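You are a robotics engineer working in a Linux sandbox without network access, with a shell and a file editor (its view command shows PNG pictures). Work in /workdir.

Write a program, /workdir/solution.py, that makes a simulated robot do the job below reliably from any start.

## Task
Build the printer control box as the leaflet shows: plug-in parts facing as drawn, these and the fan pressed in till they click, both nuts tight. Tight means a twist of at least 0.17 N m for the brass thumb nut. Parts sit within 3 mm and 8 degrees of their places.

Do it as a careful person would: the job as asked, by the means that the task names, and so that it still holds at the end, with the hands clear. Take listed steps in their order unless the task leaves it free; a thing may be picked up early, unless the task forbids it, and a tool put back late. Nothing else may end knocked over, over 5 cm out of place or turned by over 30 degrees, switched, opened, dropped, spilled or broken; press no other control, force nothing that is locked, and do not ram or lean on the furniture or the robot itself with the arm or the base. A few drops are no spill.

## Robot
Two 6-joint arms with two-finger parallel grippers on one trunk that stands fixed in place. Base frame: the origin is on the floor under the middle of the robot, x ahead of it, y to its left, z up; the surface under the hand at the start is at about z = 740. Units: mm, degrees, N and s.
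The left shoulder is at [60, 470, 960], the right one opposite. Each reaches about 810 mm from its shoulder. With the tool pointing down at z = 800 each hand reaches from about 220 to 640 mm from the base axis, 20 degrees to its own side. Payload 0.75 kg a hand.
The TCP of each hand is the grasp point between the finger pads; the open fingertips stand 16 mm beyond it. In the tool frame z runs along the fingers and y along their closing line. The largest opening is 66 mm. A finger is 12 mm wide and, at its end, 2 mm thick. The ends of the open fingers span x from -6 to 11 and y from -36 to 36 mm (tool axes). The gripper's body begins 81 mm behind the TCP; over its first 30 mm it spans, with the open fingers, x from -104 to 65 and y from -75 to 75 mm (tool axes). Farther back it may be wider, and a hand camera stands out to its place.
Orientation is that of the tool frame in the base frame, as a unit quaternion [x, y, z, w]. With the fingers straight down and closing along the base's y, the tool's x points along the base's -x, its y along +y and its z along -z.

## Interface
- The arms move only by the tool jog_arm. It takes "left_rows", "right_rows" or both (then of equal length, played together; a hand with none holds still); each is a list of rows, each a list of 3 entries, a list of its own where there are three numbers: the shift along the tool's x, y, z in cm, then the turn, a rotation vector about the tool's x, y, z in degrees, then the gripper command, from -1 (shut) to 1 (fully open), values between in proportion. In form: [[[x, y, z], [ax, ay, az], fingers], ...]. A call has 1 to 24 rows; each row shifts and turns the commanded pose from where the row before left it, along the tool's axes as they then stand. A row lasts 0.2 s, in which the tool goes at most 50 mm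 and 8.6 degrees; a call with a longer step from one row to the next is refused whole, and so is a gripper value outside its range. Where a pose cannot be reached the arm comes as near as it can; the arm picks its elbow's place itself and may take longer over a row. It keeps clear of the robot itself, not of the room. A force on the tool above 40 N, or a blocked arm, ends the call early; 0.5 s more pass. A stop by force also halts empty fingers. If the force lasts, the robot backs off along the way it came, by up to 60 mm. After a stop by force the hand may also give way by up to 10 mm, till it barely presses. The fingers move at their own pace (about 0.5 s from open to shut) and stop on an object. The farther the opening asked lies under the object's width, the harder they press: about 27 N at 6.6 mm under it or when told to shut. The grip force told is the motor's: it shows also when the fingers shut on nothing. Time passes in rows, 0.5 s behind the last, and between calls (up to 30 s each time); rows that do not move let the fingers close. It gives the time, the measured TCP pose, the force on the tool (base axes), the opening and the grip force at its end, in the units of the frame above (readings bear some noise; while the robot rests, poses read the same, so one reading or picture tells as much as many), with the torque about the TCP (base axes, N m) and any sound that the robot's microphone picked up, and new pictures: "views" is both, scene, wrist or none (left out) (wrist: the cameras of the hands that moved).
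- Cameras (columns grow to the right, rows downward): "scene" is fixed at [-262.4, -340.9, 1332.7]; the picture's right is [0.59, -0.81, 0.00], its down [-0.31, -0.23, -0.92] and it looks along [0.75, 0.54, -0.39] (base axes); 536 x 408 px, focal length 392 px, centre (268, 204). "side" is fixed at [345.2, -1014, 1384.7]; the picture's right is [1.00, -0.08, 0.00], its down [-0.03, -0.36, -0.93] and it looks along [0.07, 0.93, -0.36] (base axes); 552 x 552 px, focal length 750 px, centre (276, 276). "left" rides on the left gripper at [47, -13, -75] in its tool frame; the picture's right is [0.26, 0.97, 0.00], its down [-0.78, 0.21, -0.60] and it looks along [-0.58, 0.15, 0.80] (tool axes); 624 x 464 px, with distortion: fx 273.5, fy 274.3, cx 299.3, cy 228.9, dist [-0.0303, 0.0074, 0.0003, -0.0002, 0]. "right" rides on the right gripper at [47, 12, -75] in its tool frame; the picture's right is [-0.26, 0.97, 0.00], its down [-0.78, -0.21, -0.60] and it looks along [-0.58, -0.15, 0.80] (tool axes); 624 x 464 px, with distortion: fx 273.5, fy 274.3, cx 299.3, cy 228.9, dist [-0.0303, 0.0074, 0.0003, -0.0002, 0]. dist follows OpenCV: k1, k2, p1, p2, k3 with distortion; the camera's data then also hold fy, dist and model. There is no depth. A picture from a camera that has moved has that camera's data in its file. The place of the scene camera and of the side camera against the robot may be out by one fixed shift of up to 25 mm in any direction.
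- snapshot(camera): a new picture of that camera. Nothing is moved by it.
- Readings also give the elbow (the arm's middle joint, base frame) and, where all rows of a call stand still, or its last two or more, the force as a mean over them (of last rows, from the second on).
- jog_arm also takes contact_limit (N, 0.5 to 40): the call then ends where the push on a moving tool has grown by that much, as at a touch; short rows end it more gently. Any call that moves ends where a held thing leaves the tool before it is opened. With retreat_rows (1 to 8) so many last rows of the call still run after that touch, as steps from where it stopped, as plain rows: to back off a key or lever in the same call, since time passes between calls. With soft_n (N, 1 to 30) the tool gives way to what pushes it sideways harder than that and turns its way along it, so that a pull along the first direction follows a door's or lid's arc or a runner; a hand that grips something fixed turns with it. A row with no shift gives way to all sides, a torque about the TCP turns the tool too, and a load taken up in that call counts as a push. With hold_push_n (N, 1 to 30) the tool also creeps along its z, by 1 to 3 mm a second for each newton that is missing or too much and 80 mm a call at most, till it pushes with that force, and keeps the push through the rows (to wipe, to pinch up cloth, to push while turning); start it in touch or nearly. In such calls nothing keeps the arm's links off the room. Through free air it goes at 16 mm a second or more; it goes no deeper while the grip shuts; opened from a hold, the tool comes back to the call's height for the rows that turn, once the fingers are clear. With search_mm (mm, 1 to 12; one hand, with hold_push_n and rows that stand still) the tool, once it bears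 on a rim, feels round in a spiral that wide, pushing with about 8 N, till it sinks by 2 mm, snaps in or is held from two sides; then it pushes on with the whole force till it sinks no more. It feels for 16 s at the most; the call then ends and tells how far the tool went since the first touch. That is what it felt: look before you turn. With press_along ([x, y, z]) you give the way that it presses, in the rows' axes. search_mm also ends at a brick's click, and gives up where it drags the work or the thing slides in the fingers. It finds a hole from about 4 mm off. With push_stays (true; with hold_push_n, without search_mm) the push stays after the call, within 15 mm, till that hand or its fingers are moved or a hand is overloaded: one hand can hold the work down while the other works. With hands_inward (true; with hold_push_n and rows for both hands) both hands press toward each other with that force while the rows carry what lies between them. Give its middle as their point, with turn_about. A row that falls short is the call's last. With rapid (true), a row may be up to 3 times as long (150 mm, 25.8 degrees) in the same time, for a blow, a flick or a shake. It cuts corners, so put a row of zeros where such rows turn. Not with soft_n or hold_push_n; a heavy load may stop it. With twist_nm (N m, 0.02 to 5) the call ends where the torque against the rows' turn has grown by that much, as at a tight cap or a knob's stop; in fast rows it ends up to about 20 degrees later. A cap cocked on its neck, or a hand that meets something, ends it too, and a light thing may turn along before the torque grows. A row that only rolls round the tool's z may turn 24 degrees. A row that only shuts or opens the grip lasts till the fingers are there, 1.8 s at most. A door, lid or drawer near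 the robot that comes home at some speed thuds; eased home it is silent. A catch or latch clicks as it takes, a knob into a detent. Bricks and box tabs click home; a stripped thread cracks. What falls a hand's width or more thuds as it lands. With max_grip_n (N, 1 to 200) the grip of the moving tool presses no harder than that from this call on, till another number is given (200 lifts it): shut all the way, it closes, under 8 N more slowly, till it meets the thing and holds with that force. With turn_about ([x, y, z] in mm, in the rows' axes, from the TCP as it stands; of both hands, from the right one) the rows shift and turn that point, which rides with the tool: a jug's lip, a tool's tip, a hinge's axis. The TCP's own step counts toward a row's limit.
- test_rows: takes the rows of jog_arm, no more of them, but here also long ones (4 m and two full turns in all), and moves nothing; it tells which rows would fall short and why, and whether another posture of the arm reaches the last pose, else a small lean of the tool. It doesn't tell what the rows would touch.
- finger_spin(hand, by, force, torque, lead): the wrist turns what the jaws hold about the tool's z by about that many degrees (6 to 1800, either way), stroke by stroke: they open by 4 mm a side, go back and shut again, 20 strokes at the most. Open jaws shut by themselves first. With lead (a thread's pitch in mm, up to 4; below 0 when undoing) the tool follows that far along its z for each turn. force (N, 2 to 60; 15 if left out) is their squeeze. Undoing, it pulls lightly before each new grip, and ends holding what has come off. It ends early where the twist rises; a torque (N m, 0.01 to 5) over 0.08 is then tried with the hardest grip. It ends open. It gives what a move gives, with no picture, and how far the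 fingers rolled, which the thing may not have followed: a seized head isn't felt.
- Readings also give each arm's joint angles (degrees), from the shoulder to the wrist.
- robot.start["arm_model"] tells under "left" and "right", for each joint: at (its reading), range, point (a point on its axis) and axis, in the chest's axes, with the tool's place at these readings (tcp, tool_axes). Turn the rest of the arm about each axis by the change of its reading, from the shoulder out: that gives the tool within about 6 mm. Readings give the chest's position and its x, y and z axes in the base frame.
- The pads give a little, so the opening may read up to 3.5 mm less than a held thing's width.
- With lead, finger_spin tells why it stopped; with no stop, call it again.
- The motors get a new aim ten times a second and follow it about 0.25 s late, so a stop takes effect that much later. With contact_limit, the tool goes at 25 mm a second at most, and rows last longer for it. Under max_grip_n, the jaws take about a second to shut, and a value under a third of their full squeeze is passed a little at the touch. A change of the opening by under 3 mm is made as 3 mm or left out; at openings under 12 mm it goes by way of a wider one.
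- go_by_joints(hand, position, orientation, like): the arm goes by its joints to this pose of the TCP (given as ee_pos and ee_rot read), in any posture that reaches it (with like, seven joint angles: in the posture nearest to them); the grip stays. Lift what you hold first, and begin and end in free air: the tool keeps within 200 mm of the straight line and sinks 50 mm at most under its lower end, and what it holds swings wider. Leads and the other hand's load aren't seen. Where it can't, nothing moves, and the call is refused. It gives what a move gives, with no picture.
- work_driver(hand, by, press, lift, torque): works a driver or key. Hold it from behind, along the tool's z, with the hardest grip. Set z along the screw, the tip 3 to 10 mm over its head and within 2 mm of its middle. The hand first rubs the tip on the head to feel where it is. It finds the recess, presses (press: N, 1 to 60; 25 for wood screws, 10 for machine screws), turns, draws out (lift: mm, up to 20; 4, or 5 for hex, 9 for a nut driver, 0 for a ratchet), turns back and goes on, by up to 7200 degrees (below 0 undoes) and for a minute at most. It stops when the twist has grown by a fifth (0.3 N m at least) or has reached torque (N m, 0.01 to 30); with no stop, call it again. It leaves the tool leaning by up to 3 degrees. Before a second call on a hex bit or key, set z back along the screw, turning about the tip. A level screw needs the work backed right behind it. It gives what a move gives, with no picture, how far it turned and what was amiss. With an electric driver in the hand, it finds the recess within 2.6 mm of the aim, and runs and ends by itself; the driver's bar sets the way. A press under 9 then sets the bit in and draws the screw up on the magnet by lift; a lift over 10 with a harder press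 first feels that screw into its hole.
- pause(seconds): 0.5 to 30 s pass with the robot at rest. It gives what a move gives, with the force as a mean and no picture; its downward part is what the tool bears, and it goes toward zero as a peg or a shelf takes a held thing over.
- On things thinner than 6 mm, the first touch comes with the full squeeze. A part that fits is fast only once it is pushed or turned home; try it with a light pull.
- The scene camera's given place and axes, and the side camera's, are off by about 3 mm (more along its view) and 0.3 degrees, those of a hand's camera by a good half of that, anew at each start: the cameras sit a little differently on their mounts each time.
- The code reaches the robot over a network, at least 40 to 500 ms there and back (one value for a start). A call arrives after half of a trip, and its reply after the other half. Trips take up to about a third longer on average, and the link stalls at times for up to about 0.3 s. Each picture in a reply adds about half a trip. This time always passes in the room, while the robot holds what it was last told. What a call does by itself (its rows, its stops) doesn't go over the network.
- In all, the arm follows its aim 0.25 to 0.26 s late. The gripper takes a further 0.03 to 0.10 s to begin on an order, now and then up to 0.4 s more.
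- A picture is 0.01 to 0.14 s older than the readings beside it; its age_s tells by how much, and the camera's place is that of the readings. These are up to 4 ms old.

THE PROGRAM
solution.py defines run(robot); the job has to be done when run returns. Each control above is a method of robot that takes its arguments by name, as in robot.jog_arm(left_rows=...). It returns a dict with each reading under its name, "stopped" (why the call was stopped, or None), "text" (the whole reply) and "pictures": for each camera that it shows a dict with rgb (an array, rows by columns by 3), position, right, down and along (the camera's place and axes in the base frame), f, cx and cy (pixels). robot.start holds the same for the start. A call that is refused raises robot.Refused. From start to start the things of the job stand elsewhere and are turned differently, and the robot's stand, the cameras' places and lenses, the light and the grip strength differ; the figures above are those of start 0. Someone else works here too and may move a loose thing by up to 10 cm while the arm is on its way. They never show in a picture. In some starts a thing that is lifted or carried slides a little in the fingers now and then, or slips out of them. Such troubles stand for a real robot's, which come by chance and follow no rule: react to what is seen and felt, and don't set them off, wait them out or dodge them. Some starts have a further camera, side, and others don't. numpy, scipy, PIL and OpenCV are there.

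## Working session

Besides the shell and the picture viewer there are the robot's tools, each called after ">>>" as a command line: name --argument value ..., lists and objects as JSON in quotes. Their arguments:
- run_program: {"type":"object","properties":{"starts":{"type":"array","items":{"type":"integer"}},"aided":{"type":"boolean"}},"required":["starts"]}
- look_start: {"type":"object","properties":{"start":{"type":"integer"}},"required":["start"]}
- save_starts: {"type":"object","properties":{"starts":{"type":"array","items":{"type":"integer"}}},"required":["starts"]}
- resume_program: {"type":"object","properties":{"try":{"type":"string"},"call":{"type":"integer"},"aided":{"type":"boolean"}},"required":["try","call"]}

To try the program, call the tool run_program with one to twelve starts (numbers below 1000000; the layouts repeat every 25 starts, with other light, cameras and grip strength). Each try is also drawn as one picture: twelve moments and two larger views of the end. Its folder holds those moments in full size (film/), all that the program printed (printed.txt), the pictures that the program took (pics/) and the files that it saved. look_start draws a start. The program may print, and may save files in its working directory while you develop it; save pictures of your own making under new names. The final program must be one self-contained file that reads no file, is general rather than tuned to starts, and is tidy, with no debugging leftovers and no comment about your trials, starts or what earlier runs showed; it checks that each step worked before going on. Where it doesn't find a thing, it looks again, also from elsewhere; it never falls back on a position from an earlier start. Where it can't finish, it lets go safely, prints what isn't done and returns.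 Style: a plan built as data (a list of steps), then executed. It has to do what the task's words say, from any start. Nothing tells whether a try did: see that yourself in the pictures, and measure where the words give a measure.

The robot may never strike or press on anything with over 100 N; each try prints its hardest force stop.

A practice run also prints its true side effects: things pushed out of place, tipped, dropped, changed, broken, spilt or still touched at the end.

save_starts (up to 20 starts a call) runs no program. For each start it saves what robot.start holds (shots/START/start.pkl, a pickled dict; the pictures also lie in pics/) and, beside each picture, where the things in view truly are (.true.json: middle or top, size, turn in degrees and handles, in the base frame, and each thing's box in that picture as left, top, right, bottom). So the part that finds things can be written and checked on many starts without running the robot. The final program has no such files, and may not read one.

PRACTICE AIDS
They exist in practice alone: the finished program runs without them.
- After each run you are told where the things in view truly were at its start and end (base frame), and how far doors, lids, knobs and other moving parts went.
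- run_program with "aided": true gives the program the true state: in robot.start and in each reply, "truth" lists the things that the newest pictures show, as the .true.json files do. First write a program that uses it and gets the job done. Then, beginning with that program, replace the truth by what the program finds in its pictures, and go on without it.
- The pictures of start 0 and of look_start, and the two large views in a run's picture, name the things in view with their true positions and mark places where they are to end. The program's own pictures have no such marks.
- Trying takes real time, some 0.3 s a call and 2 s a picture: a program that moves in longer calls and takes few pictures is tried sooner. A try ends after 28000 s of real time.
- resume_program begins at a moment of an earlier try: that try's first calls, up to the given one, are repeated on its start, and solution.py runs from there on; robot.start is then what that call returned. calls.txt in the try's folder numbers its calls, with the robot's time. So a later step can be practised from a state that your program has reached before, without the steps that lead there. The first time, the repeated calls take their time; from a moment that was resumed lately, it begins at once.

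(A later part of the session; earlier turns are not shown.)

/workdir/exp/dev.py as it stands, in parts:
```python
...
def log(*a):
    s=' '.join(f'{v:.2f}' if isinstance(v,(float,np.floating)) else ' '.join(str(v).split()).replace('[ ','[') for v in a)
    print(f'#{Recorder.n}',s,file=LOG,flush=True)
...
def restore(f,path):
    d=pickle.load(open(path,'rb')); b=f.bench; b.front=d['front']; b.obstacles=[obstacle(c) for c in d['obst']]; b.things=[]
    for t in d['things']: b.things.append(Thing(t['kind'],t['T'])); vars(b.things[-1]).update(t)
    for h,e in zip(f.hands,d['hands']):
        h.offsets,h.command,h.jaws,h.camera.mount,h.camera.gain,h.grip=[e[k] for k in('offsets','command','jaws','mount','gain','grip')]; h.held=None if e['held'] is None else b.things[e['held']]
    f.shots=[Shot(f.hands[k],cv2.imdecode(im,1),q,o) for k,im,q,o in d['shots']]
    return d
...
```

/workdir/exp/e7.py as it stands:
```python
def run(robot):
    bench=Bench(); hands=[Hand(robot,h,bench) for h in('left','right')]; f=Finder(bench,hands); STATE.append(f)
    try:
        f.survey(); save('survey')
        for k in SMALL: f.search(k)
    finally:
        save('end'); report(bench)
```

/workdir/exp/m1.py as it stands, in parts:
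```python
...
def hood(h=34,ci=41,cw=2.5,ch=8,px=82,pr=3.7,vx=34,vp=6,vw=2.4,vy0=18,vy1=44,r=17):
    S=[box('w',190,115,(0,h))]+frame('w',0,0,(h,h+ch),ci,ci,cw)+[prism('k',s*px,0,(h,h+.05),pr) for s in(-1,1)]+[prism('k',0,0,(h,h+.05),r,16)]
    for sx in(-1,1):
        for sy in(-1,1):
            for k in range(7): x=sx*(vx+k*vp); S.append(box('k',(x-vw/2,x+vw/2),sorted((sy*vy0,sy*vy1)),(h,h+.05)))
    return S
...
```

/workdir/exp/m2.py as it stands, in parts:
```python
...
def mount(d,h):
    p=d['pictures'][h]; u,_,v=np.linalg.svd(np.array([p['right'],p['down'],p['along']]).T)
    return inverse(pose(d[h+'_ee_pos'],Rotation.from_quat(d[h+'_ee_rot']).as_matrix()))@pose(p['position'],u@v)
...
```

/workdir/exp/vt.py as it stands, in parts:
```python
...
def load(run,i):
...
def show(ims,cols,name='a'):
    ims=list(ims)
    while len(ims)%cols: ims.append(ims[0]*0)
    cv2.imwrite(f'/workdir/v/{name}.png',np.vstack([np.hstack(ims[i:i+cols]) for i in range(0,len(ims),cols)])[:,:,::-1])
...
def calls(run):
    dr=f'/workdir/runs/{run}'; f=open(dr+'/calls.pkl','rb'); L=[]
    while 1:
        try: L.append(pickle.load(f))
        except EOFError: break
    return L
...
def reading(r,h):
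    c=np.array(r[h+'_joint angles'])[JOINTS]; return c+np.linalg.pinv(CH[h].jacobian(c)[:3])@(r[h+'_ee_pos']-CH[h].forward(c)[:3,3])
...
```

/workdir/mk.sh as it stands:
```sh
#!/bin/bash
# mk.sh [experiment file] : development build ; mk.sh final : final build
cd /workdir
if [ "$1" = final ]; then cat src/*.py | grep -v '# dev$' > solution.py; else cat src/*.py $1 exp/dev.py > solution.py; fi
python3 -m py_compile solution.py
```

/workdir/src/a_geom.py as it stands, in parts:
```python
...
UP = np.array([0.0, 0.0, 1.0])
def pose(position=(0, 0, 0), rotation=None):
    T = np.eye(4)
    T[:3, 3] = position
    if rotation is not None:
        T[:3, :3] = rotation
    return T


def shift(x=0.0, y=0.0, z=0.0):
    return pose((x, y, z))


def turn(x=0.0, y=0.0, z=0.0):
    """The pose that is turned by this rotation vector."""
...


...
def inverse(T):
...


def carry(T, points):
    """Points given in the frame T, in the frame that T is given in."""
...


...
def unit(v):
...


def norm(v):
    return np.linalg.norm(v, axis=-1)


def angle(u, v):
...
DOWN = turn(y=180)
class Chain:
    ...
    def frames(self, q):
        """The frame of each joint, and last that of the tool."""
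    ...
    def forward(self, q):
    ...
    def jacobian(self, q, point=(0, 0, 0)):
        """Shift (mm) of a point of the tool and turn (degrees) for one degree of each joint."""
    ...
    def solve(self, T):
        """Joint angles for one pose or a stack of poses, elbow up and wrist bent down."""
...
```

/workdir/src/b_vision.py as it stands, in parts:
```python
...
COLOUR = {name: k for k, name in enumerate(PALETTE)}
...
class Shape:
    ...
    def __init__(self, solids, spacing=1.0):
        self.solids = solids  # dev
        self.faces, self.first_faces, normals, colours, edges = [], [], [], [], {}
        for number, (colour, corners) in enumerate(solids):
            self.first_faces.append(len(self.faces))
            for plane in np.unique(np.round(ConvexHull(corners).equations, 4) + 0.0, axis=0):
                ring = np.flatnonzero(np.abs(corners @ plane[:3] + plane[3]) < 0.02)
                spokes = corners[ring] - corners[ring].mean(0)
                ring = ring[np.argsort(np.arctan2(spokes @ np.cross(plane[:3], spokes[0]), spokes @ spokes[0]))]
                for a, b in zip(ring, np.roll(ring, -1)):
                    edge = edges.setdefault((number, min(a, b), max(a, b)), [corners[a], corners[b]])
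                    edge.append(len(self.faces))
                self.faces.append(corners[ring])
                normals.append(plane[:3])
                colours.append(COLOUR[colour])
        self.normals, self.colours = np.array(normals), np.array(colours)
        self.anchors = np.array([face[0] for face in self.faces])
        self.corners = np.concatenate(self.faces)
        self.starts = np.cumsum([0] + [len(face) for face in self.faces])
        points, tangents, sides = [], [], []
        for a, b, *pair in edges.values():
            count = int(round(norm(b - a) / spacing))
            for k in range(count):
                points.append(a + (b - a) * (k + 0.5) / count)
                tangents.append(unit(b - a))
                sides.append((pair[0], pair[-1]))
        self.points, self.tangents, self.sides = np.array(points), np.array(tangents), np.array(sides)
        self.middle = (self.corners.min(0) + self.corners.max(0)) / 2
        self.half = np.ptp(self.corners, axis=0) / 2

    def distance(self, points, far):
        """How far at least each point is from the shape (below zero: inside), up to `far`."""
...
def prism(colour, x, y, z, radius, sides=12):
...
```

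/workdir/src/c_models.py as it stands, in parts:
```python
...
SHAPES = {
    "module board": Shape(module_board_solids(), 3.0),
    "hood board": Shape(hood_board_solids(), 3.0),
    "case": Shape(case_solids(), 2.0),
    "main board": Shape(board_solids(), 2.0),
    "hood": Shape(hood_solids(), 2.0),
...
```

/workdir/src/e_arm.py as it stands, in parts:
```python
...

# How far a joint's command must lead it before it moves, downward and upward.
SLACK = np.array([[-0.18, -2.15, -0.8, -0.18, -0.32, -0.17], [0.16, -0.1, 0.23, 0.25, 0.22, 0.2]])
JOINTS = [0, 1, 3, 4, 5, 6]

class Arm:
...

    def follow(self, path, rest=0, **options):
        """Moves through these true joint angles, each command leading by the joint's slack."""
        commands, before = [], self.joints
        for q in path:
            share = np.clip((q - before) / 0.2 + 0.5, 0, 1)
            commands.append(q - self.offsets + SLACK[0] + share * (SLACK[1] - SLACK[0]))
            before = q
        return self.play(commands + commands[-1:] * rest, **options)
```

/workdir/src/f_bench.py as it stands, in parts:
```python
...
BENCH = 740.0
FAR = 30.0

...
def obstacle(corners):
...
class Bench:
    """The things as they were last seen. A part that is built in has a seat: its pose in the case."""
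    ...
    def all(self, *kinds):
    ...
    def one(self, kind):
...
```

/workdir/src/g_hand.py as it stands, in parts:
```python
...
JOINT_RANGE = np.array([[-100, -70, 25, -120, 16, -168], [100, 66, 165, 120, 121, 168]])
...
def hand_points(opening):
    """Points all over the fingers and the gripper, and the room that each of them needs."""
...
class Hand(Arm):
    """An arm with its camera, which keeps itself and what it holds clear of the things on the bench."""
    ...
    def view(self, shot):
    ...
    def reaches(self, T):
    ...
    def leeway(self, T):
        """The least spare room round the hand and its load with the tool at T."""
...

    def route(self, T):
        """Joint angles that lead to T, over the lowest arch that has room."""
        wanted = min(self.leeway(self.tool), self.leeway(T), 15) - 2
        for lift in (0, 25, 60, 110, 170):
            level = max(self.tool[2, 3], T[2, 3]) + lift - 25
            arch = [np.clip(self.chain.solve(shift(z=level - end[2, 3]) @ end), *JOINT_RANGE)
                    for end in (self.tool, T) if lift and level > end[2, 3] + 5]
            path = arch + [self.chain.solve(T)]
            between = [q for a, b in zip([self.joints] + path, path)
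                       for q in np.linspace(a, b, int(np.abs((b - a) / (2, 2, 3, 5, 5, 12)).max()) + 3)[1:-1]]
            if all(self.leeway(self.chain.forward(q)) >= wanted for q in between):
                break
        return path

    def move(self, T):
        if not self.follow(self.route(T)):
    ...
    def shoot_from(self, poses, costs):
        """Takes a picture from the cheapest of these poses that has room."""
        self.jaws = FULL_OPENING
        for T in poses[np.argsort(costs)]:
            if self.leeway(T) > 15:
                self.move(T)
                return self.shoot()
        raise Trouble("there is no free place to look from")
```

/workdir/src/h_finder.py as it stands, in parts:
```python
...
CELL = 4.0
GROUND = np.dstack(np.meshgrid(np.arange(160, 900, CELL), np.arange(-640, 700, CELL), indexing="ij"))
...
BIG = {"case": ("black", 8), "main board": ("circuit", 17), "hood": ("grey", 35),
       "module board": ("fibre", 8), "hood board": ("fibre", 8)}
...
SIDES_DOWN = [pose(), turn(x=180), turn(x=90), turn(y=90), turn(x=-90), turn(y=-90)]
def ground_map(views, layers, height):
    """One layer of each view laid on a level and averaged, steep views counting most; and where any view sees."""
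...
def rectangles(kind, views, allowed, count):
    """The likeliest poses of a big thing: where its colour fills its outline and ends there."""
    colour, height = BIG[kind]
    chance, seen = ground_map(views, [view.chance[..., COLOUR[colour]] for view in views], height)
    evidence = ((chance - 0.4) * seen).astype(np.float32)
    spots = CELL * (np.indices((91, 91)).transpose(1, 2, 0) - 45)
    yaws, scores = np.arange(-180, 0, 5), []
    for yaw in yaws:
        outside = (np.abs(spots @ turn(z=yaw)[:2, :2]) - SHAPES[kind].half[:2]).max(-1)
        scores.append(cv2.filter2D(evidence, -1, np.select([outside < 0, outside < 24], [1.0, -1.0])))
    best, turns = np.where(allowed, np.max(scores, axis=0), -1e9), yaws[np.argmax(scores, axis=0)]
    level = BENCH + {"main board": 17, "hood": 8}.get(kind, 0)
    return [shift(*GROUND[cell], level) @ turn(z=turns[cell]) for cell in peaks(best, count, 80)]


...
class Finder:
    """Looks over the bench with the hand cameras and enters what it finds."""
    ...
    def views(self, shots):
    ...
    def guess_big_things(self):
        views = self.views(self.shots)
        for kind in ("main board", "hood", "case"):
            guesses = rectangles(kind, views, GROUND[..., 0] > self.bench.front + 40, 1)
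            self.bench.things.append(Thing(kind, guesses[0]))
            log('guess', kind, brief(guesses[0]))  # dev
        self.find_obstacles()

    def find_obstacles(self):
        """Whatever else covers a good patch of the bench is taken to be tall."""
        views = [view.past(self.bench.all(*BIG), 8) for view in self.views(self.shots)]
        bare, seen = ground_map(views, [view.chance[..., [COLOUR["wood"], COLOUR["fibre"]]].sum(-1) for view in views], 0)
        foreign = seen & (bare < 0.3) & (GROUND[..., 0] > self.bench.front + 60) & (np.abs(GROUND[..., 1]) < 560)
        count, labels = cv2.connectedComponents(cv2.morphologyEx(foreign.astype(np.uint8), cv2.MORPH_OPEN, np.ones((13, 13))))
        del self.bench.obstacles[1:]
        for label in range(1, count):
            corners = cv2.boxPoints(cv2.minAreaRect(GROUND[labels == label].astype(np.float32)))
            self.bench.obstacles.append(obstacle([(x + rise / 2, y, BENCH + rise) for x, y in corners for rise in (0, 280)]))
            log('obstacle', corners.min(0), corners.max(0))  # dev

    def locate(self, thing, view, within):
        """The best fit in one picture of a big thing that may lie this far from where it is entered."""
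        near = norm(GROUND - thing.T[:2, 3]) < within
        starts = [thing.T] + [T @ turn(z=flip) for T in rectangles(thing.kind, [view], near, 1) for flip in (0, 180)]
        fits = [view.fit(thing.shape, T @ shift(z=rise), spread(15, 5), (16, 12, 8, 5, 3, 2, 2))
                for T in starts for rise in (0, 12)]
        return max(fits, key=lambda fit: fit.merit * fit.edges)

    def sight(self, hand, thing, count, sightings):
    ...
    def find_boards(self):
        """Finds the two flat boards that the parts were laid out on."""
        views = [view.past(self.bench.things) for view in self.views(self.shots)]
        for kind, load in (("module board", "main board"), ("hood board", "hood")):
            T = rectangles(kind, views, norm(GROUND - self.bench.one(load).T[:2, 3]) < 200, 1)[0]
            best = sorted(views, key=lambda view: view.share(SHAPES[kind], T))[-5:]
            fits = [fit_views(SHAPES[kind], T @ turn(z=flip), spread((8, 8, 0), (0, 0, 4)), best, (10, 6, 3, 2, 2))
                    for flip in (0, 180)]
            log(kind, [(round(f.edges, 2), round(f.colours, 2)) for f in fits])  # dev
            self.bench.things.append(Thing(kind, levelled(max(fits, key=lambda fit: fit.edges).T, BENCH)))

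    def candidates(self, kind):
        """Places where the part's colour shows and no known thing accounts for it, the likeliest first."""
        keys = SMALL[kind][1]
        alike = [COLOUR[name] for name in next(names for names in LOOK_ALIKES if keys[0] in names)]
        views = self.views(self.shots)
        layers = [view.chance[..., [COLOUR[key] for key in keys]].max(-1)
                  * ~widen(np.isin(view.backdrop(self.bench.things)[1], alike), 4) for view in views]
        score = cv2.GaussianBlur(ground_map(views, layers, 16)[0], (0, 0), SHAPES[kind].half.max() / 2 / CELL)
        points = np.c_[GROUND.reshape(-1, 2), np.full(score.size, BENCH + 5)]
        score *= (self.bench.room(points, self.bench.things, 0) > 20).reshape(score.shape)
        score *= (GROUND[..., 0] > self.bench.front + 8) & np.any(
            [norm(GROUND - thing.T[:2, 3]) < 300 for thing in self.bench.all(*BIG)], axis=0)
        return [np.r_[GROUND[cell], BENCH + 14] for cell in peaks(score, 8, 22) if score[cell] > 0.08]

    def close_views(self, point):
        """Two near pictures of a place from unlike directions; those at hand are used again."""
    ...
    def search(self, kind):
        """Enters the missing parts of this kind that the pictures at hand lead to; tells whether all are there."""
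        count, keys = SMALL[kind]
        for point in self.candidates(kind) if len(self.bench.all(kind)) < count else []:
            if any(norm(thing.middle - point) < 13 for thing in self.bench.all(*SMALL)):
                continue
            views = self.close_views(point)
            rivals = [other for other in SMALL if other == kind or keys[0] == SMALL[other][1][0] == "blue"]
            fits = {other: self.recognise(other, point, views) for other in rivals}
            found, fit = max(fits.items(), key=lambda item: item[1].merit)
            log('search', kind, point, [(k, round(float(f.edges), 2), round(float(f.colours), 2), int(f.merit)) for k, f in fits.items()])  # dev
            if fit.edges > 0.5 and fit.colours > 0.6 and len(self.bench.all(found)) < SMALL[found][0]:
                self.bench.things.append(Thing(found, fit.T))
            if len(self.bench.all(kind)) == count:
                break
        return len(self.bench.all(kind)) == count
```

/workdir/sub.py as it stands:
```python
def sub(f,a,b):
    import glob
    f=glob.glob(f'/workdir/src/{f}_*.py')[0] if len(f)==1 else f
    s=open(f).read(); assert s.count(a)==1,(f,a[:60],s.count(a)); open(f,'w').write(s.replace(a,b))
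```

```bash
cd /workdir && export OMP_NUM_THREADS=1 OPENBLAS_NUM_THREADS=1 && cat >> exp/vt.py <<'E'
class Fake:
    def __init__(s,run): s.start=pickle.load(open(f'/workdir/runs/{run}/start.pkl','rb'))
def state(run,tag):
    r=Fake(run); b=Bench(); f=Finder(b,[Hand(r,h,b) for h in('left','right')]); d=restore(f,f'/workdir/runs/{run}/state_{tag}.pkl')
    for h,e in zip(f.hands,d['hands']): h.reading=e['reading']
    f.d=d; return f
def moves(run,thr=1.5):
    seen={}; last={}
    for n,(name,k,r,st) in enumerate(calls(run)):
        last={**last,**r}
        for t in r.get('truth') or []:
            c=np.array(t['centre']); L=seen.setdefault(t['name'],[])
            near=[e for e in L if norm(e[0]-c)<thr]
            if near: near[0][1]=n
            else:
                if len(L)>={'motor driver':4,'brass thumb nut':2}.get(t['name'],1): 
                    e=min(L,key=lambda e:norm(e[0]-c)); print(n,t['name'],c,t['yaw'],t.get('tilt'),'was',e[0],'at',e[1])
                L.append([c,n])
E
cat > ld.py <<'E'
import glob
for _f in sorted(glob.glob('/workdir/src/*.py')): exec(compile(open(_f).read(),_f,'exec'))
if 'run' not in globals(): run=None
exec(open('/workdir/exp/dev.py').read())
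exec(open('/workdir/exp/vt.py').read())
np.set_printoptions(precision=1)
E
cat > /tmp/a.py <<'E'
exec(open('/workdir/ld.py').read())
moves('009_start3')
L=calls('009_start3')
for n,(name,k,r,st) in enumerate(L):
    if name=='jog_arm' and 'right_rows' in k and n>139: print(n,r['time'],len(k['right_rows']),r['right_ee_pos'],reading(r,'right'),st['right'][0]-reading(r,'right'))
f=state('009_start3','survey'); V=f.views(f.shots)
im=np.dstack([ground_map(V,[v.image[...,c] for v in V],0)[0] for c in range(3)]).astype(np.uint8)
w,seen=ground_map(V,[v.chance[...,0] for v in V],0); fb=ground_map(V,[v.chance[...,1] for v in V],0)[0]
show([cv2.resize(x[::-1,::-1],None,fx=1.5,fy=1.5) for x in(im,(np.dstack([w,fb,seen*.3])*255).astype(np.uint8))],2)
E
python3 /tmp/a.py
```

```text
Traceback (most recent call last):
  File "/tmp/a.py", line 2, in <module>
    moves('009_start3')
    ~~~~~^^^^^^^^^^^^^^
  File "<string>", line 159, in moves
KeyError: 'yaw'
```

View /workdir/v/a.png

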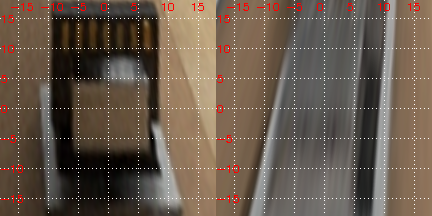

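```bash
cd /workdir && export OMP_NUM_THREADS=1 OPENBLAS_NUM_THREADS=1 && python3 - <<'E'
exec(open('/workdir/sub.py').read())
sub('exp/vt.py',"            c=np.array(t['centre']); L=","            if 'yaw' not in t: continue\n            c=np.array(t['centre']); L=")
E
python3 /tmp/a.py
```

```text
179 case hood [ 551. -190.  769.] -77.0 0 was [ 564. -195.  769.] at 178
179 orange terminal plug [ 475. -149.  754.] 111.0 90 was [ 484. -144.  754.] at 178
188 control box leaflet [850.  24. 873.] -105.0 0 was [848.  26. 873.] at 187
141 322.6 15 [400.1, -297.5, 818.1] [ 35.7  15.3 125.  -36.1  29.9 -36. ] [-0.5 -0.4 -0.5  0.3 -0.6 -1.5]
144 327.2 8 [431.8, -230.5, 814.6] [ 44.1  42.1  80.3 -26.1  80.    6.3] [ 0.1 -0.6 -0.5 -0.1  0.3  0.3]
147 335.3 10 [295.6, -448.1, 964.9] [  6.4 -21.8 130.5  -1.4  68.9  10.9] [-0.1 -1.2  0.   0.2 -0.4  0.2]
167 382.3 17 [413.6, -159.0, 816.7] [ 48.4  27.5 103.6 -28.5  37.2 -47.3] [ 0.4 -0.4 -0.9 -0.1 -0.3 -0.4]
170 388.1 14 [384.1, -112.6, 809.8] [ 63.9  32.6 113.2 -89.8  42.  -86.3] [ 0.1 -0.4  0.5 -0.6  0.2 -0.2]
173 395.2 16 [543.4, -45.8, 814.0] [ 47.3  52.2  60.9 -30.1  42.4 -65.1] [ 0.  -0.9  0.2 -0.3 -0.4  0.3]
176 400.4 10 [578.4, -79.0, 825.5] [  32.6   65.9   27.2   15.2   72.6 -145.1] [-0.2 -0.4 -1.2  0.6  0.8 -0.4]
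179 408.0 5 [452.9, -64.4, 808.2] [  46.4   53.2   53.2   -1.6   73.4 -156.3] [ 0.1 -3.3  0.6 -0.1 -0.4 -0.3]
182 415.5 4 [509.3, -146.7, 807.3] [  36.2   50.1   59.3   -1.4   69.9 -137.5] [-0.2 -3.  -0.2  0.2 -0.1  0.4]
185 423.8 17 [701.7, -122.3, 818.0] [ 29.   64.6  40.6  -3.8  28.8 -52.3] [-0.2 -0.7  0.6  0.9 -0.7 -0.7]
188 430.1 16 [704.5, -148.0, 800.0] [26.5 63.7 45.5  0.8 25.5 62.2] [-0.2 -3.5  0.3  0.3 -0.4  0. ]
```

View /workdir/v/a.png

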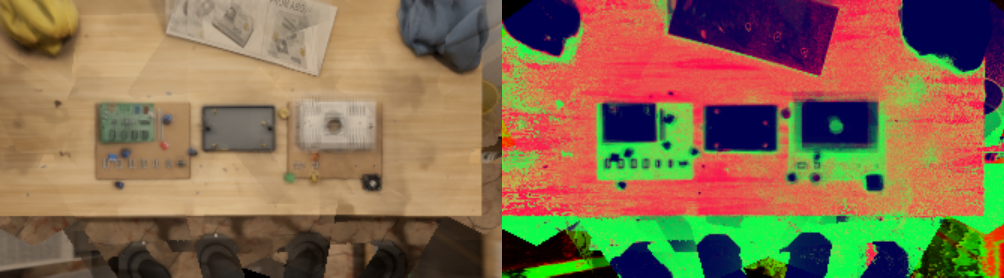

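```bash
cd /workdir && export OMP_NUM_THREADS=1 OPENBLAS_NUM_THREADS=1 && cat > exp/m10.py <<'E'
exec(open('/workdir/ld.py').read())
np.set_printoptions(precision=2)
def lev(ch,q):
    F=ch.frames(q); J=ch.jacobian(q,(0,0,-110)); return -J[2]/np.radians(1)/1000*np.r_[1,1,1,1,1,1]
D=[]
for run in sys.argv[1:]:
    L=calls(run); prev={}
    for n,(name,k,r,stt) in enumerate(L):
        for h in CH:
            if h+'_ee_pos' in r:
                q=reading(r,h)
                if name=='jog_arm' and h+'_rows' in k and len(k[h+'_rows'])<24 and not r['stopped']:
                    rows=[x for x in k[h+'_rows'] if norm(np.array(x[0]))+norm(np.array(x[1]))>1e-6]
                    if not rows: continue
                    c=stt[h][0]; d=c-CH[h].solve(CH[h].forward(c)@inverse(pose(np.array(rows[-1][0])*10)@turn(*rows[-1][1])))
                    q2=reading(L[n+1][2],h) if n+1<len(L) and L[n+1][0]=='pause' else q
                    D.append(np.r_[d*len(rows),c-q2,lev(CH[h],q),q2-q,sys.argv.index(run),h=='left'])
A=np.array(D)
for j in (1,2,3,4):
    for sg in(-1,1):
        m=A[:,j]*sg>6; X=np.c_[np.ones(m.sum()),A[m,12+j]]; y=A[m,6+j]; c=np.linalg.lstsq(X,y,rcond=None)[0]; e=y-X@c
        print(j,sg,m.sum(),c,'sd',y.std().round(2),e.std().round(2),'per run',np.array([e[A[m,24]==r].mean() for r in np.unique(A[m,24])]).round(1))
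m=np.abs(A[:,18:24]).sum(1)>0; print('settle in pause',np.abs(A[m,18:24]).mean(0),np.abs(A[m,18:24]).max(0))
E
python3 exp/m10.py 009_start3 009_start4 008_start{0..11}
```

```text
1 -1 139 [-0.38 -4.54] sd 0.49 0.2 per run [ 0.1  0.1 -0.   0.  -0.   0.  -0.  -0.1 -0.1 -0.1 -0.   0.1  0.  -0. ]
1 1 205 [ 0.39 -1.33] sd 0.31 0.28 per run [ 0.   0.   0.1 -0.  -0.1  0.1  0.   0.  -0.   0.1  0.  -0.1 -0.2 -0. ]
2 -1 187 [-0.22 -2.08] sd 0.5 0.5 per run [-0.1 -0.2 -0.1  0.1  0.2  0.  -0.1 -0.1  0.1 -0.  -0.   0.   0.2 -0. ]
2 1 141 [0.02 0.65] sd 0.27 0.27 per run [-0.1 -0.   0.1 -0.1 -0.1 -0.   0.1  0.  -0.   0.1  0.1  0.   0.1  0.1]
3 -1 128 [ 0.01 -8.13] sd 0.36 0.31 per run [ 0.2 -0.1 -0.  -0.1 -0.1  0.   0.   0.1 -0.1 -0.   0.  -0.1 -0.2]
3 1 124 [ 0.22 -3.15] sd 0.26 0.25 per run [ 0.   0.   0.  -0.  -0.1 -0.1  0.   0.   0.   0.   0.1 -0.  -0. ]
4 -1 134 [-0.37  2.19] sd 0.27 0.26 per run [ 0.1  0.1 -0.2  0.   0.1  0.  -0.  -0.1  0.1 -0.1  0.  -0.1  0.   0.1]
4 1 149 [0.25 1.34] sd 0.32 0.32 per run [-0.   0.   0.   0.1 -0.1 -0.1 -0.   0.1 -0.1  0.1  0.1 -0.1 -0.1  0.1]
settle in pause [0.05 0.13 0.2  0.12 0.1  0.15] [0.2  0.42 0.8  0.63 0.51 0.4 ]
```

```bash
cd /workdir && python3 - <<'E'
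exec(open('/workdir/sub.py').read())
sub('b','''            for plane in np.unique(np.round(ConvexHull(corners).equations, 4) + 0.0, axis=0):
''','''            planes = ConvexHull(corners).equations
            for plane in planes[np.unique(np.round(planes, 4) + 0.0, axis=0, return_index=True)[1]]:
''')
s=open('src/e_arm.py').read()
a=s.index('# How far a joint'); b=s.index('JOINTS =')
s=s[:a]+'''# How far a joint's command must lead it before it moves: for friction, for friction under load and for
# sag, the last two for each metre of the hand's lever about the joint.
FRICTION = np.array([0.17, 0.38, 0.12, 0.2, 0.3, 0.19])
LOAD_FRICTION = np.array([0, 1.6, 1.37, 0, 0, 0])
SAG = np.array([0, 2.93, 1.0, 4.0, 0, 0])
'''+s[b:]
a=s.index('    def follow')
s=s[:a]+'''    def lead(self, q, change):
        levers = -np.degrees(self.chain.jacobian(q, (0, 0, -110))[2]) / 1000
        return np.clip(change / 0.1, -1, 1) * (FRICTION + LOAD_FRICTION * np.abs(levers)) - SAG * levers

    def follow(self, path, **options):
        """Moves through these true joint angles; where a joint turns about, its slack is taken up first."""
        commands = [self.command]
        for before, q in zip([self.joints] + path, path):
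            taut = before - self.offsets + self.lead(before, q - before)
            if np.abs(taut - commands[-1]).max() > 0.7:
                commands.append(taut)
            commands.append(q - self.offsets + self.lead(q, q - before))
        return self.play(commands[1:], **options)

    def set_jaws(self, opening):
        self.jaws = opening
        self.play([self.command])
'''
open('src/e_arm.py','w').write(s)
sub('f','FAR = 30.0','FAR = 45.0')
s=open('src/g_hand.py').read()
a=s.index('    def route'); b=s.index('    def move')
s=s[:a]+'''    def route(self, T):
        """Joint angles that lead to T, over the lowest arch that gains room as it leaves its two ends."""
        ends = [(end, self.leeway(end)) for end in (self.tool, T)]
        for lift in (0, 20, 45, 80, 130, 190):
            level = max(self.tool[2, 3], T[2, 3]) + lift - 20
            path = [np.clip(self.chain.solve(shift(z=level - end[2, 3]) @ end), *JOINT_RANGE)
                    for end, _ in ends if lift and level > end[2, 3] + 5] + [self.chain.solve(T)]
            between = [self.chain.forward(q) for a, b in zip([self.joints] + path, path)
                       for q in np.linspace(a, b, int(np.abs((b - a) / (2, 2, 3, 5, 5, 12)).max()) + 3)[1:-1]]
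            if all(self.leeway(here) + 2 >= min(28, *(room + 0.25 * norm(here[:3, 3] - end[:3, 3]) for end, room in ends))
                   for here in between):
                break
        return path

'''+s[b:]
s=s.replace('if self.leeway(T) > 15:','if self.leeway(T) > 20:')
open('src/g_hand.py','w').write(s)
s=open('src/h_finder.py').read()
a=s.index('    def find_obstacles'); b=s.index('    def locate')
s=s[:a]+'''    def find_obstacles(self):
        """Whatever else covers a good patch of the bench is taken to be tall."""
        views = self.views(self.shots)
        bare, seen = ground_map(views, [view.chance[..., [COLOUR["wood"], COLOUR["fibre"]]].sum(-1) for view in views], 0)
        foreign = seen & (bare < 0.65) & (GROUND[..., 0] > self.bench.front + 60) & ~self.surroundings(45)
        foreign &= np.abs(GROUND[..., 1] - self.bench.one("case").T[1, 3]) < 560
        count, labels = cv2.connectedComponents(cv2.morphologyEx(foreign.astype(np.uint8), cv2.MORPH_OPEN, np.ones((15, 15))))
        del self.bench.obstacles[1:]
        for label in range(1, count):
            corners = cv2.approxPolyDP(cv2.convexHull(GROUND[labels == label].astype(np.float32)), 4, True)[:, 0]
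            self.bench.obstacles.append(obstacle([(x + rise / 2, y, BENCH + rise) for x, y in corners for rise in (0, 280)]))
            log('obstacle', corners.min(0), corners.max(0))  # dev

    def surroundings(self, margin):
        """The cells of the bench that lie under the big things or this near to them."""
        return (GROUND[..., 0] > self.bench.front + 6) & np.any(
            [(np.abs((GROUND - thing.T[:2, 3]) @ thing.T[:2, :2]) < thing.shape.half[:2] + margin).all(-1)
             for thing in self.bench.all(*BIG)], axis=0)

'''+s[b:]
open('src/h_finder.py','w').write(s)
sub('h','((chance - 0.4) * seen)','((chance - 0.4) * seen * allowed)')
sub('h','GROUND[..., 0] > self.bench.front + 40, 1)','GROUND[..., 0] > self.bench.front + 20, 1)')
sub('h','''        near = norm(GROUND - thing.T[:2, 3]) < within
''','''        near = self.around(thing, within + 130)
''')
sub('h','norm(GROUND - self.bench.one(load).T[:2, 3]) < 200, 1)[0]','self.around(self.bench.one(load), 330), 1)[0]')
sub('h','''    def surroundings(''','''    def around(self, thing, radius):
        return (GROUND[..., 0] > self.bench.front) & (norm(GROUND - thing.T[:2, 3]) < radius)

    def surroundings(''')
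sub('h','''        score = cv2.GaussianBlur(ground_map(views, layers, 16)[0], (0, 0), SHAPES[kind].half.max() / 2 / CELL)
        points = np.c_[GROUND.reshape(-1, 2), np.full(score.size, BENCH + 5)]
        score *= (self.bench.room(points, self.bench.things, 0) > 20).reshape(score.shape)
        score *= (GROUND[..., 0] > self.bench.front + 8) & np.any(
            [norm(GROUND - thing.T[:2, 3]) < 300 for thing in self.bench.all(*BIG)], axis=0)
''','''        chance, size = ground_map(views, layers, 16)[0], SHAPES[kind].half.max() / CELL
        score = cv2.GaussianBlur(chance, (0, 0), size / 2) - 1.5 * cv2.GaussianBlur(chance, (0, 0), 2 * size)
        points = np.c_[GROUND.reshape(-1, 2), np.full(score.size, BENCH + 5)]
        score *= (self.bench.room(points, self.bench.things, 0) > 20).reshape(score.shape)
        score *= 0.5 * self.surroundings(60) + 0.5 * self.surroundings(150)
''')
sub('h','score[cell] > 0.08','score[cell] > 0.05')
sub('h','''            views = self.close_views(point)
''','''            try:
                views = self.close_views(point)
            except Trouble:
                continue
''')
E
cat > src/i_planner.py <<'E'


# ---------------------------------------------------------------- choosing grasps

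PINCH = np.array([3.9, 0.0, 12.0])
STEEPEST_LEAN = 53.0
HOVER = 28.0

# Where each thing can be pinched: heading of the closing line, the point between the fingers, width, and a cost.
PINCHES = {
    "case": [(90, (0, -56, 10), 3, 0)],
    "main board": [(90, (0, 0, 10), 14, 0), (0, (0, 0, 10), 26, 0.3)],
    "hood": [(0, (0, 0, 39), 46.6, 0), (90, (0, 0, 39), 46.6, 0)],
    "driver": [(90, (0, 0, 11.8), 20.6, 0), (0, (0, 1, 11.8), 15, 0.3)],
    "radio": [(0, (0, 0, 20), 20.6, 0), (90, (0, 0, 28), 1.7, 2)],
    "red fuse": [(90, (0, 0, 14), 19, 0), (0, (0, 0, 14), 5, 0.5)],
    "blue fuse": [(90, (0, 0, 14), 19, 0), (0, (0, 0, 14), 5, 0.5)],
    "green plug": [(90, (0, 0, 14.5), 12, 0), (0, (0, 0, 14.5), 21, 0)],
    "orange plug": [(90, (0, 0, 14.5), 12, 0), (0, (0, 0, 14.5), 12, 0)],
    "nut": [(closing, (0, 0, 8), 23.6, 0) for closing in range(15, 180, 30)],
    "fan": [(0, (0, 0, 16), 40, 0), (90, (0, 0, 16), 40, 0)],
}
# How a part may be set down on its way, as indices into SIDES_DOWN, each with a cost.
RESTS = {
    "driver": {0: 0, 3: 0.5, 5: 0.5, 4: 1, 2: 2}, "radio": {0: 5, 2: 1, 4: 1},
    "red fuse": {0: 7, 3: 0.5, 5: 0.5}, "blue fuse": {0: 7, 3: 0.5, 5: 0.5},
    "green plug": {0: 0, 2: 0.5, 4: 0.5}, "orange plug": {0: 0, 2: 0.5, 3: 0.5, 4: 0.5, 5: 0.5},
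    "nut": {0: 0, 2: 3, 3: 3, 4: 3, 5: 3}, "fan": {0: 0, 2: 1, 3: 1, 4: 1, 5: 1},
}
Way = namedtuple("Way", "cost hand grasp width opening goal")


@functools.lru_cache(maxsize=None)
def grasps(kind):
    """Tool poses in a thing's frame, with the width that each grips and its cost."""
    pinch = PINCH * (kind != "nut", 1, 1)
    table = [(pose(point) @ turn(z=closing - 90) @ turn(y=lean) @ DOWN @ turn(z=side) @ pose(-pinch), width, cost)
             for closing, point, width, cost in PINCHES[kind] for lean in np.arange(-180, 180, 7.5) for side in (0, 180)]
    return [np.array(column) for column in zip(*table)]


def lean_of(tools):
    return angle(tools[..., :3, 2], -UP)


def way_out(tool):
    """The direction nearest to upward in which open fingers slide off what lies between them."""
    return unit(UP - tool[:3, 1] * tool[2, 1])


def posture_costs(hand, tools):
    """What it costs to work with the tool at each of these poses; infinite where the arm cannot."""
    q, lean = hand.chain.solve(tools), lean_of(tools)
    spare = np.minimum(q - JOINT_RANGE[0], JOINT_RANGE[1] - q).min(-1)
    possible = (spare > 2) & (lean < STEEPEST_LEAN) & hand.reaches(shift(z=HOVER + 10) @ tools)
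    return np.where(possible, (lean / 45) ** 2 + 0.15 * np.maximum(10 - spare, 0), np.inf)


class Planner:
    """Chooses the hand and the grasp that take a thing to its goal, at once or by way of a rest."""

    def __init__(self, bench, hands):
        self.bench, self.hands = bench, hands

    def room(self, thing, T, tool, opening):
        """The least spare room round the hand at this pose, with the thing at T."""
        points, needs = hand_points(round(opening))
        points = carry(tool, points)
        room = np.minimum(self.bench.room(points, [thing]), thing.shape.distance(carry(inverse(T), points), FAR) + 1)
        return (room - needs).min()

    def fit_in(self, thing, T, grasp, width):
        """How the fingers get round a thing at T: cost, the grasp raised off the ground, and the opening."""
        tool, options = T @ grasp, [(np.inf, grasp, width)]
        out = way_out(tool)
        lowest_tip = carry(tool, [(-1, 0, 16.6), (8.8, 0, 16.6)]) @ out
        depth = (carry(T, thing.shape.corners) @ out).max() - lowest_tip.min()
        for play, cost in ((11, 0), (6, 1)):
            for rise in np.arange(0, min(depth - 3, 7), 0.75):
                if self.room(thing, T, pose(rise * out) @ tool, width + play) > 0:
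                    room = min(self.room(thing, T, pose((rise + up) * out) @ tool, width + play) for up in (3.5, 12))
                    if room > 0:
                        options.append((cost + max(3 - room, 0) + 0.1 * rise,
                                        inverse(T) @ pose(rise * out) @ tool, width + play))
                    break
            if options[-1][0] < 1:
                break
        return min(options, key=lambda option: option[0])

    def seating_costs(self, hand, kind, goals):
        """The cost of building a part in at each goal with each grasp: best upright, and seen from above."""
        tools = np.array(goals)[:, None] @ grasps(kind)[0]
        sight = angle(tools[..., :3, :3] @ (hand.camera.mount[:3, 3] - PINCH), UP)
        costs = posture_costs(hand, tools) + (lean_of(tools) / 35) ** 2 + np.maximum(sight - 40, 0) / 10
        return np.where(lean_of(tools) < (4 if kind == "nut" else 90), costs, np.inf)

    def best(self, thing, T, goals, end_costs, limit=np.inf):
        """The cheapest way from T to a goal; end_costs gives for each hand a cost by goal and grasp."""
        poses, widths, own_costs = grasps(thing.kind)
        costs = np.array([posture_costs(hand, T @ poses) + own_costs + end for hand, end in zip(self.hands, end_costs)])
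        best, picks, tried = None, {}, 0
        for index in np.argsort(costs, axis=None):
            h, g, k = np.unravel_index(index, costs.shape)
            if costs[h, g, k] >= limit or tried > 150:
                break
            if k not in picks:
                picks[k] = self.fit_in(thing, T, poses[k], widths[k])
            cost, grasp, opening = picks[k]
            cost += costs[h, g, k]
            if cost < limit:
                tried += 1
                low, high = (self.room(thing, goals[g], shift(z=up) @ goals[g] @ grasp, widths[k] + 5) for up in (0.5, 4))
                cost += max(3 - high, 0) if low > 0 else np.inf
            if cost < limit:
                best, limit = Way(cost, self.hands[h], grasp, widths[k], opening, goals[g]), cost - 0.05
        return best

    def to_seat(self, thing, T, goals):
        return self.best(thing, T, goals, [self.seating_costs(hand, thing.kind, goals) for hand in self.hands])

    def to_rest(self, thing, rests, extra_costs):
        tools = np.array(rests)[:, None] @ grasps(thing.kind)[0]
        return self.best(thing, thing.T, rests, [posture_costs(hand, tools) + np.c_[extra_costs] for hand in self.hands])

    def free_spots(self, thing, near, keep_off=None):
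        """Level places with room all round, on the bench or on a flat top, that lie near these points."""
        cells, spots, rooms = GROUND[::3, ::3].reshape(-1, 2), [], []
        tops = [(board, 8) for board in self.bench.all("module board", "hood board")]
        tops += [(hood, 33) for hood in self.bench.all("hood") if hood.seat is not None]
        radius = thing.shape.half.max() + 4
        ring = prism("black", 0, 0, [0], 1)[1]
        for top, height in [(None, 0)] + tops:
            if top:
                inside = (np.abs((cells - top.T[:2, 3]) @ top.T[:2, :2]) < top.shape.half[:2] - radius).all(-1)
            else:
                inside = cells[:, 0] > self.bench.front + 35
            points = np.c_[cells, np.full(len(cells), top.T[2, 3] + height if top else BENCH)][inside]
            points = points[np.min([norm(points - point) for point in near], axis=0) < 260]
            clear = [self.bench.room((points[:, None] + reach * ring + 3 * UP).reshape(-1, 3), [thing]).reshape(-1, 12).min(1) > 1
                     for reach in radius * np.array([0.4, 0.8, 1.2, 1.6, 2.0, 2.4])]
            spots.append(points)
            rooms.append(np.cumprod(clear, axis=0).sum(0))
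        spots, rooms = np.concatenate(spots), np.concatenate(rooms)
        usable = (rooms >= 3) & (keep_off.shape.distance(spots, FAR) > radius + 10 if keep_off else True)
        spots, rooms, chosen = spots[usable], rooms[usable], []
        stretches = [np.maximum(norm(spots[:, :2] - hand.chain.shoulder[:2]) - 560, 0) for hand in self.hands]
        for point, stretch in itertools.product(near, stretches + [np.maximum(*stretches)]):
            chosen.append(np.argmin(norm(spots - point) + 3 * stretch - 30 * rooms))
        return spots[sorted(set(chosen))]

    def rests(self, thing, spots):
        """Poses in which a part can be set down at these places, and the cost of each."""
        rests, costs = [], []
        for spot, (side, cost), yaw in itertools.product(spots, RESTS[thing.kind].items(), range(0, 360, 30)):
            T = turn(z=yaw) @ SIDES_DOWN[side] @ pose(-thing.shape.middle)
            rests.append(pose(spot - UP * carry(T, thing.shape.corners)[:, 2].min()) @ T)
            costs.append(cost + norm(spot - thing.middle) / 400)
        return rests, np.array(costs)

    def by_a_rest(self, thing, goals):
        """The way to the rest from which the part is best built in; its cost counts both moves."""
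        rests, costs = self.rests(thing, self.free_spots(thing, [thing.middle, goals[0][:3, 3]]))
        poses, widths, own_costs = grasps(thing.kind)
        onward = [30 + angle(np.array(rests)[:, :3, 2], UP) / 10 + norm(np.array(rests)[:, :3, 3] - goals[0][:3, 3]) / 50]
        for hand in self.hands:
            seating = self.seating_costs(hand, thing.kind, goals)
            for g, k in zip(*np.nonzero(np.isfinite(seating))):
                room = self.room(thing, goals[g], shift(z=2) @ goals[g] @ poses[k], widths[k] + 5)
                seating[g, k] += max(3 - room, 0) if room > 0 else np.inf
            onward.append((posture_costs(hand, np.array(rests)[:, None] @ poses) + own_costs + seating.min(0)).min(1))
        return self.to_rest(thing, rests, costs + np.min(onward, axis=0))
E
./mk.sh exp/e7.py
```

```text
(no output)
```

>>> run_program --starts '[4,5]' --aided true

```text
start 4: the program ran to its end; ended at 460 s after 220 calls; force stops 0; side effects: none; picture: runs/010_start4/film.png
truly, at the start (base frame, mm): main board middle [490.0, 388.0, 767.0], turned -81.0 degrees; case hood middle [474.0, -156.0, 769.0], turned -98.0 degrees; motor driver middle [345.0, 436.0, 756.0], turned 127.0 degrees; motor driver middle [365.0, 323.0, 756.0], turned -157.0 degrees; motor driver middle [386.0, 406.0, 758.0], turned -81.0 degrees; motor driver middle [329.0, 373.0, 749.0], turned 168.0 degrees; red blade fuse middle [353.0, 266.0, 743.0], turned -86.0 degrees; blue blade fuse middle [419.0, 350.0, 751.0], turned 108.0 degrees; green terminal plug middle [397.0, -10.0, 750.0], turned -138.0 degrees; orange terminal plug middle [327.0, -102.0, 746.0], turned 175.0 degrees; radio module middle [406.0, 272.0, 762.0], turned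 -81.0 degrees; case fan middle [357.0, -152.0, 758.0], turned -104.0 degrees; brass thumb nut middle [365.0, -199.0, 755.0], turned -98.0 degrees; brass thumb nut middle [366.0, -89.0, 755.0], turned -110.0 degrees; hood board middle [439.0, -151.0, 747.0], turned -98.0 degrees; control case middle [458.0, 110.0, 769.0], turned -90.0 degrees
truly, at the end (base frame, mm): main board middle [490.0, 388.0, 767.0], turned -81.0 degrees; case hood middle [474.0, -156.0, 769.0], turned -98.0 degrees; motor driver middle [345.0, 436.0, 756.0], turned 127.0 degrees; motor driver middle [365.0, 323.0, 756.0], turned -157.0 degrees; motor driver middle [386.0, 406.0, 758.0], turned -81.0 degrees; motor driver middle [329.0, 373.0, 749.0], turned 168.0 degrees; red blade fuse middle [353.0, 266.0, 743.0], turned -86.0 degrees; blue blade fuse middle [419.0, 350.0, 751.0], turned 108.0 degrees; green terminal plug middle [397.0, -10.0, 750.0], turned -138.0 degrees; orange terminal plug middle [327.0, -102.0, 746.0], turned 175.0 degrees; radio module middle [406.0, 272.0, 762.0], turned -81.0 degrees; case fan middle [357.0, -152.0, 758.0], turned -104.0 degrees; brass thumb nut middle [365.0, -199.0, 755.0], turned -98.0 degrees; brass thumb nut middle [366.0, -89.0, 755.0], turned -110.0 degrees; module board middle [451.0, 382.0, 748.0], turned -81.0 degrees; blue shorts middle [739.0, -422.0, 772.0], its own corners (two of the hem, then the upper outer ends) [[699.0, -470.0, 741.0], [809.0, -450.0, 741.0], [826.0, -473.0, 766.0], [696.0, -513.0, 745.0]], the middle of its top edge [824.0, -430.0, 785.0], 19% lying open

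start 5: the program ran to its end; ended at 419 s after 192 calls; force stops 0; side effects: none; picture: runs/010_start5/film.png
truly, at the start (base frame, mm): main board middle [598.0, 312.0, 767.0], turned -84.0 degrees; case hood middle [564.0, -195.0, 769.0], turned -90.0 degrees; motor driver middle [413.0, 317.0, 749.0], turned -121.0 degrees; motor driver middle [558.0, 418.0, 756.0], turned -44.0 degrees; motor driver middle [422.0, 177.0, 748.0], turned -89.0 degrees; motor driver middle [430.0, 419.0, 756.0], turned 37.0 degrees; red blade fuse middle [502.0, 411.0, 751.0], turned -62.0 degrees; blue blade fuse middle [449.0, 292.0, 751.0], turned 15.0 degrees; green terminal plug middle [432.0, -94.0, 754.0], turned 147.0 degrees; orange terminal plug middle [475.0, -71.0, 754.0], turned 91.0 degrees; radio module middle [467.0, 213.0, 762.0], turned -90.0 degrees; case fan middle [422.0, -155.0, 756.0], turned -97.0 degrees; brass thumb nut middle [421.0, -237.0, 751.0], turned -81.0 degrees; brass thumb nut middle [462.0, -299.0, 755.0], turned -90.0 degrees; module board middle [528.0, 315.0, 748.0], turned -90.0 degrees; control case middle [558.0, 60.0, 769.0], turned -90.0 degrees
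truly, at the end (base frame, mm): main board middle [598.0, 312.0, 767.0], turned -84.0 degrees; case hood middle [564.0, -195.0, 769.0], turned -90.0 degrees; motor driver middle [413.0, 317.0, 749.0], turned -121.0 degrees; motor driver middle [558.0, 418.0, 756.0], turned -44.0 degrees; motor driver middle [422.0, 177.0, 748.0], turned -89.0 degrees; motor driver middle [430.0, 419.0, 756.0], turned 37.0 degrees; blue blade fuse middle [449.0, 292.0, 751.0], turned 15.0 degrees; green terminal plug middle [432.0, -94.0, 754.0], turned 147.0 degrees; orange terminal plug middle [475.0, -71.0, 754.0], turned 91.0 degrees; radio module middle [467.0, 213.0, 762.0], turned -90.0 degrees; case fan middle [422.0, -155.0, 756.0], turned -97.0 degrees; brass thumb nut middle [421.0, -237.0, 751.0], turned -81.0 degrees; brass thumb nut middle [462.0, -299.0, 755.0], turned -90.0 degrees; module board middle [528.0, 315.0, 748.0], turned -90.0 degrees; control case middle [558.0, 60.0, 769.0], turned -90.0 degrees; hood board middle [528.0, -195.0, 747.0], turned -90.0 degrees
```

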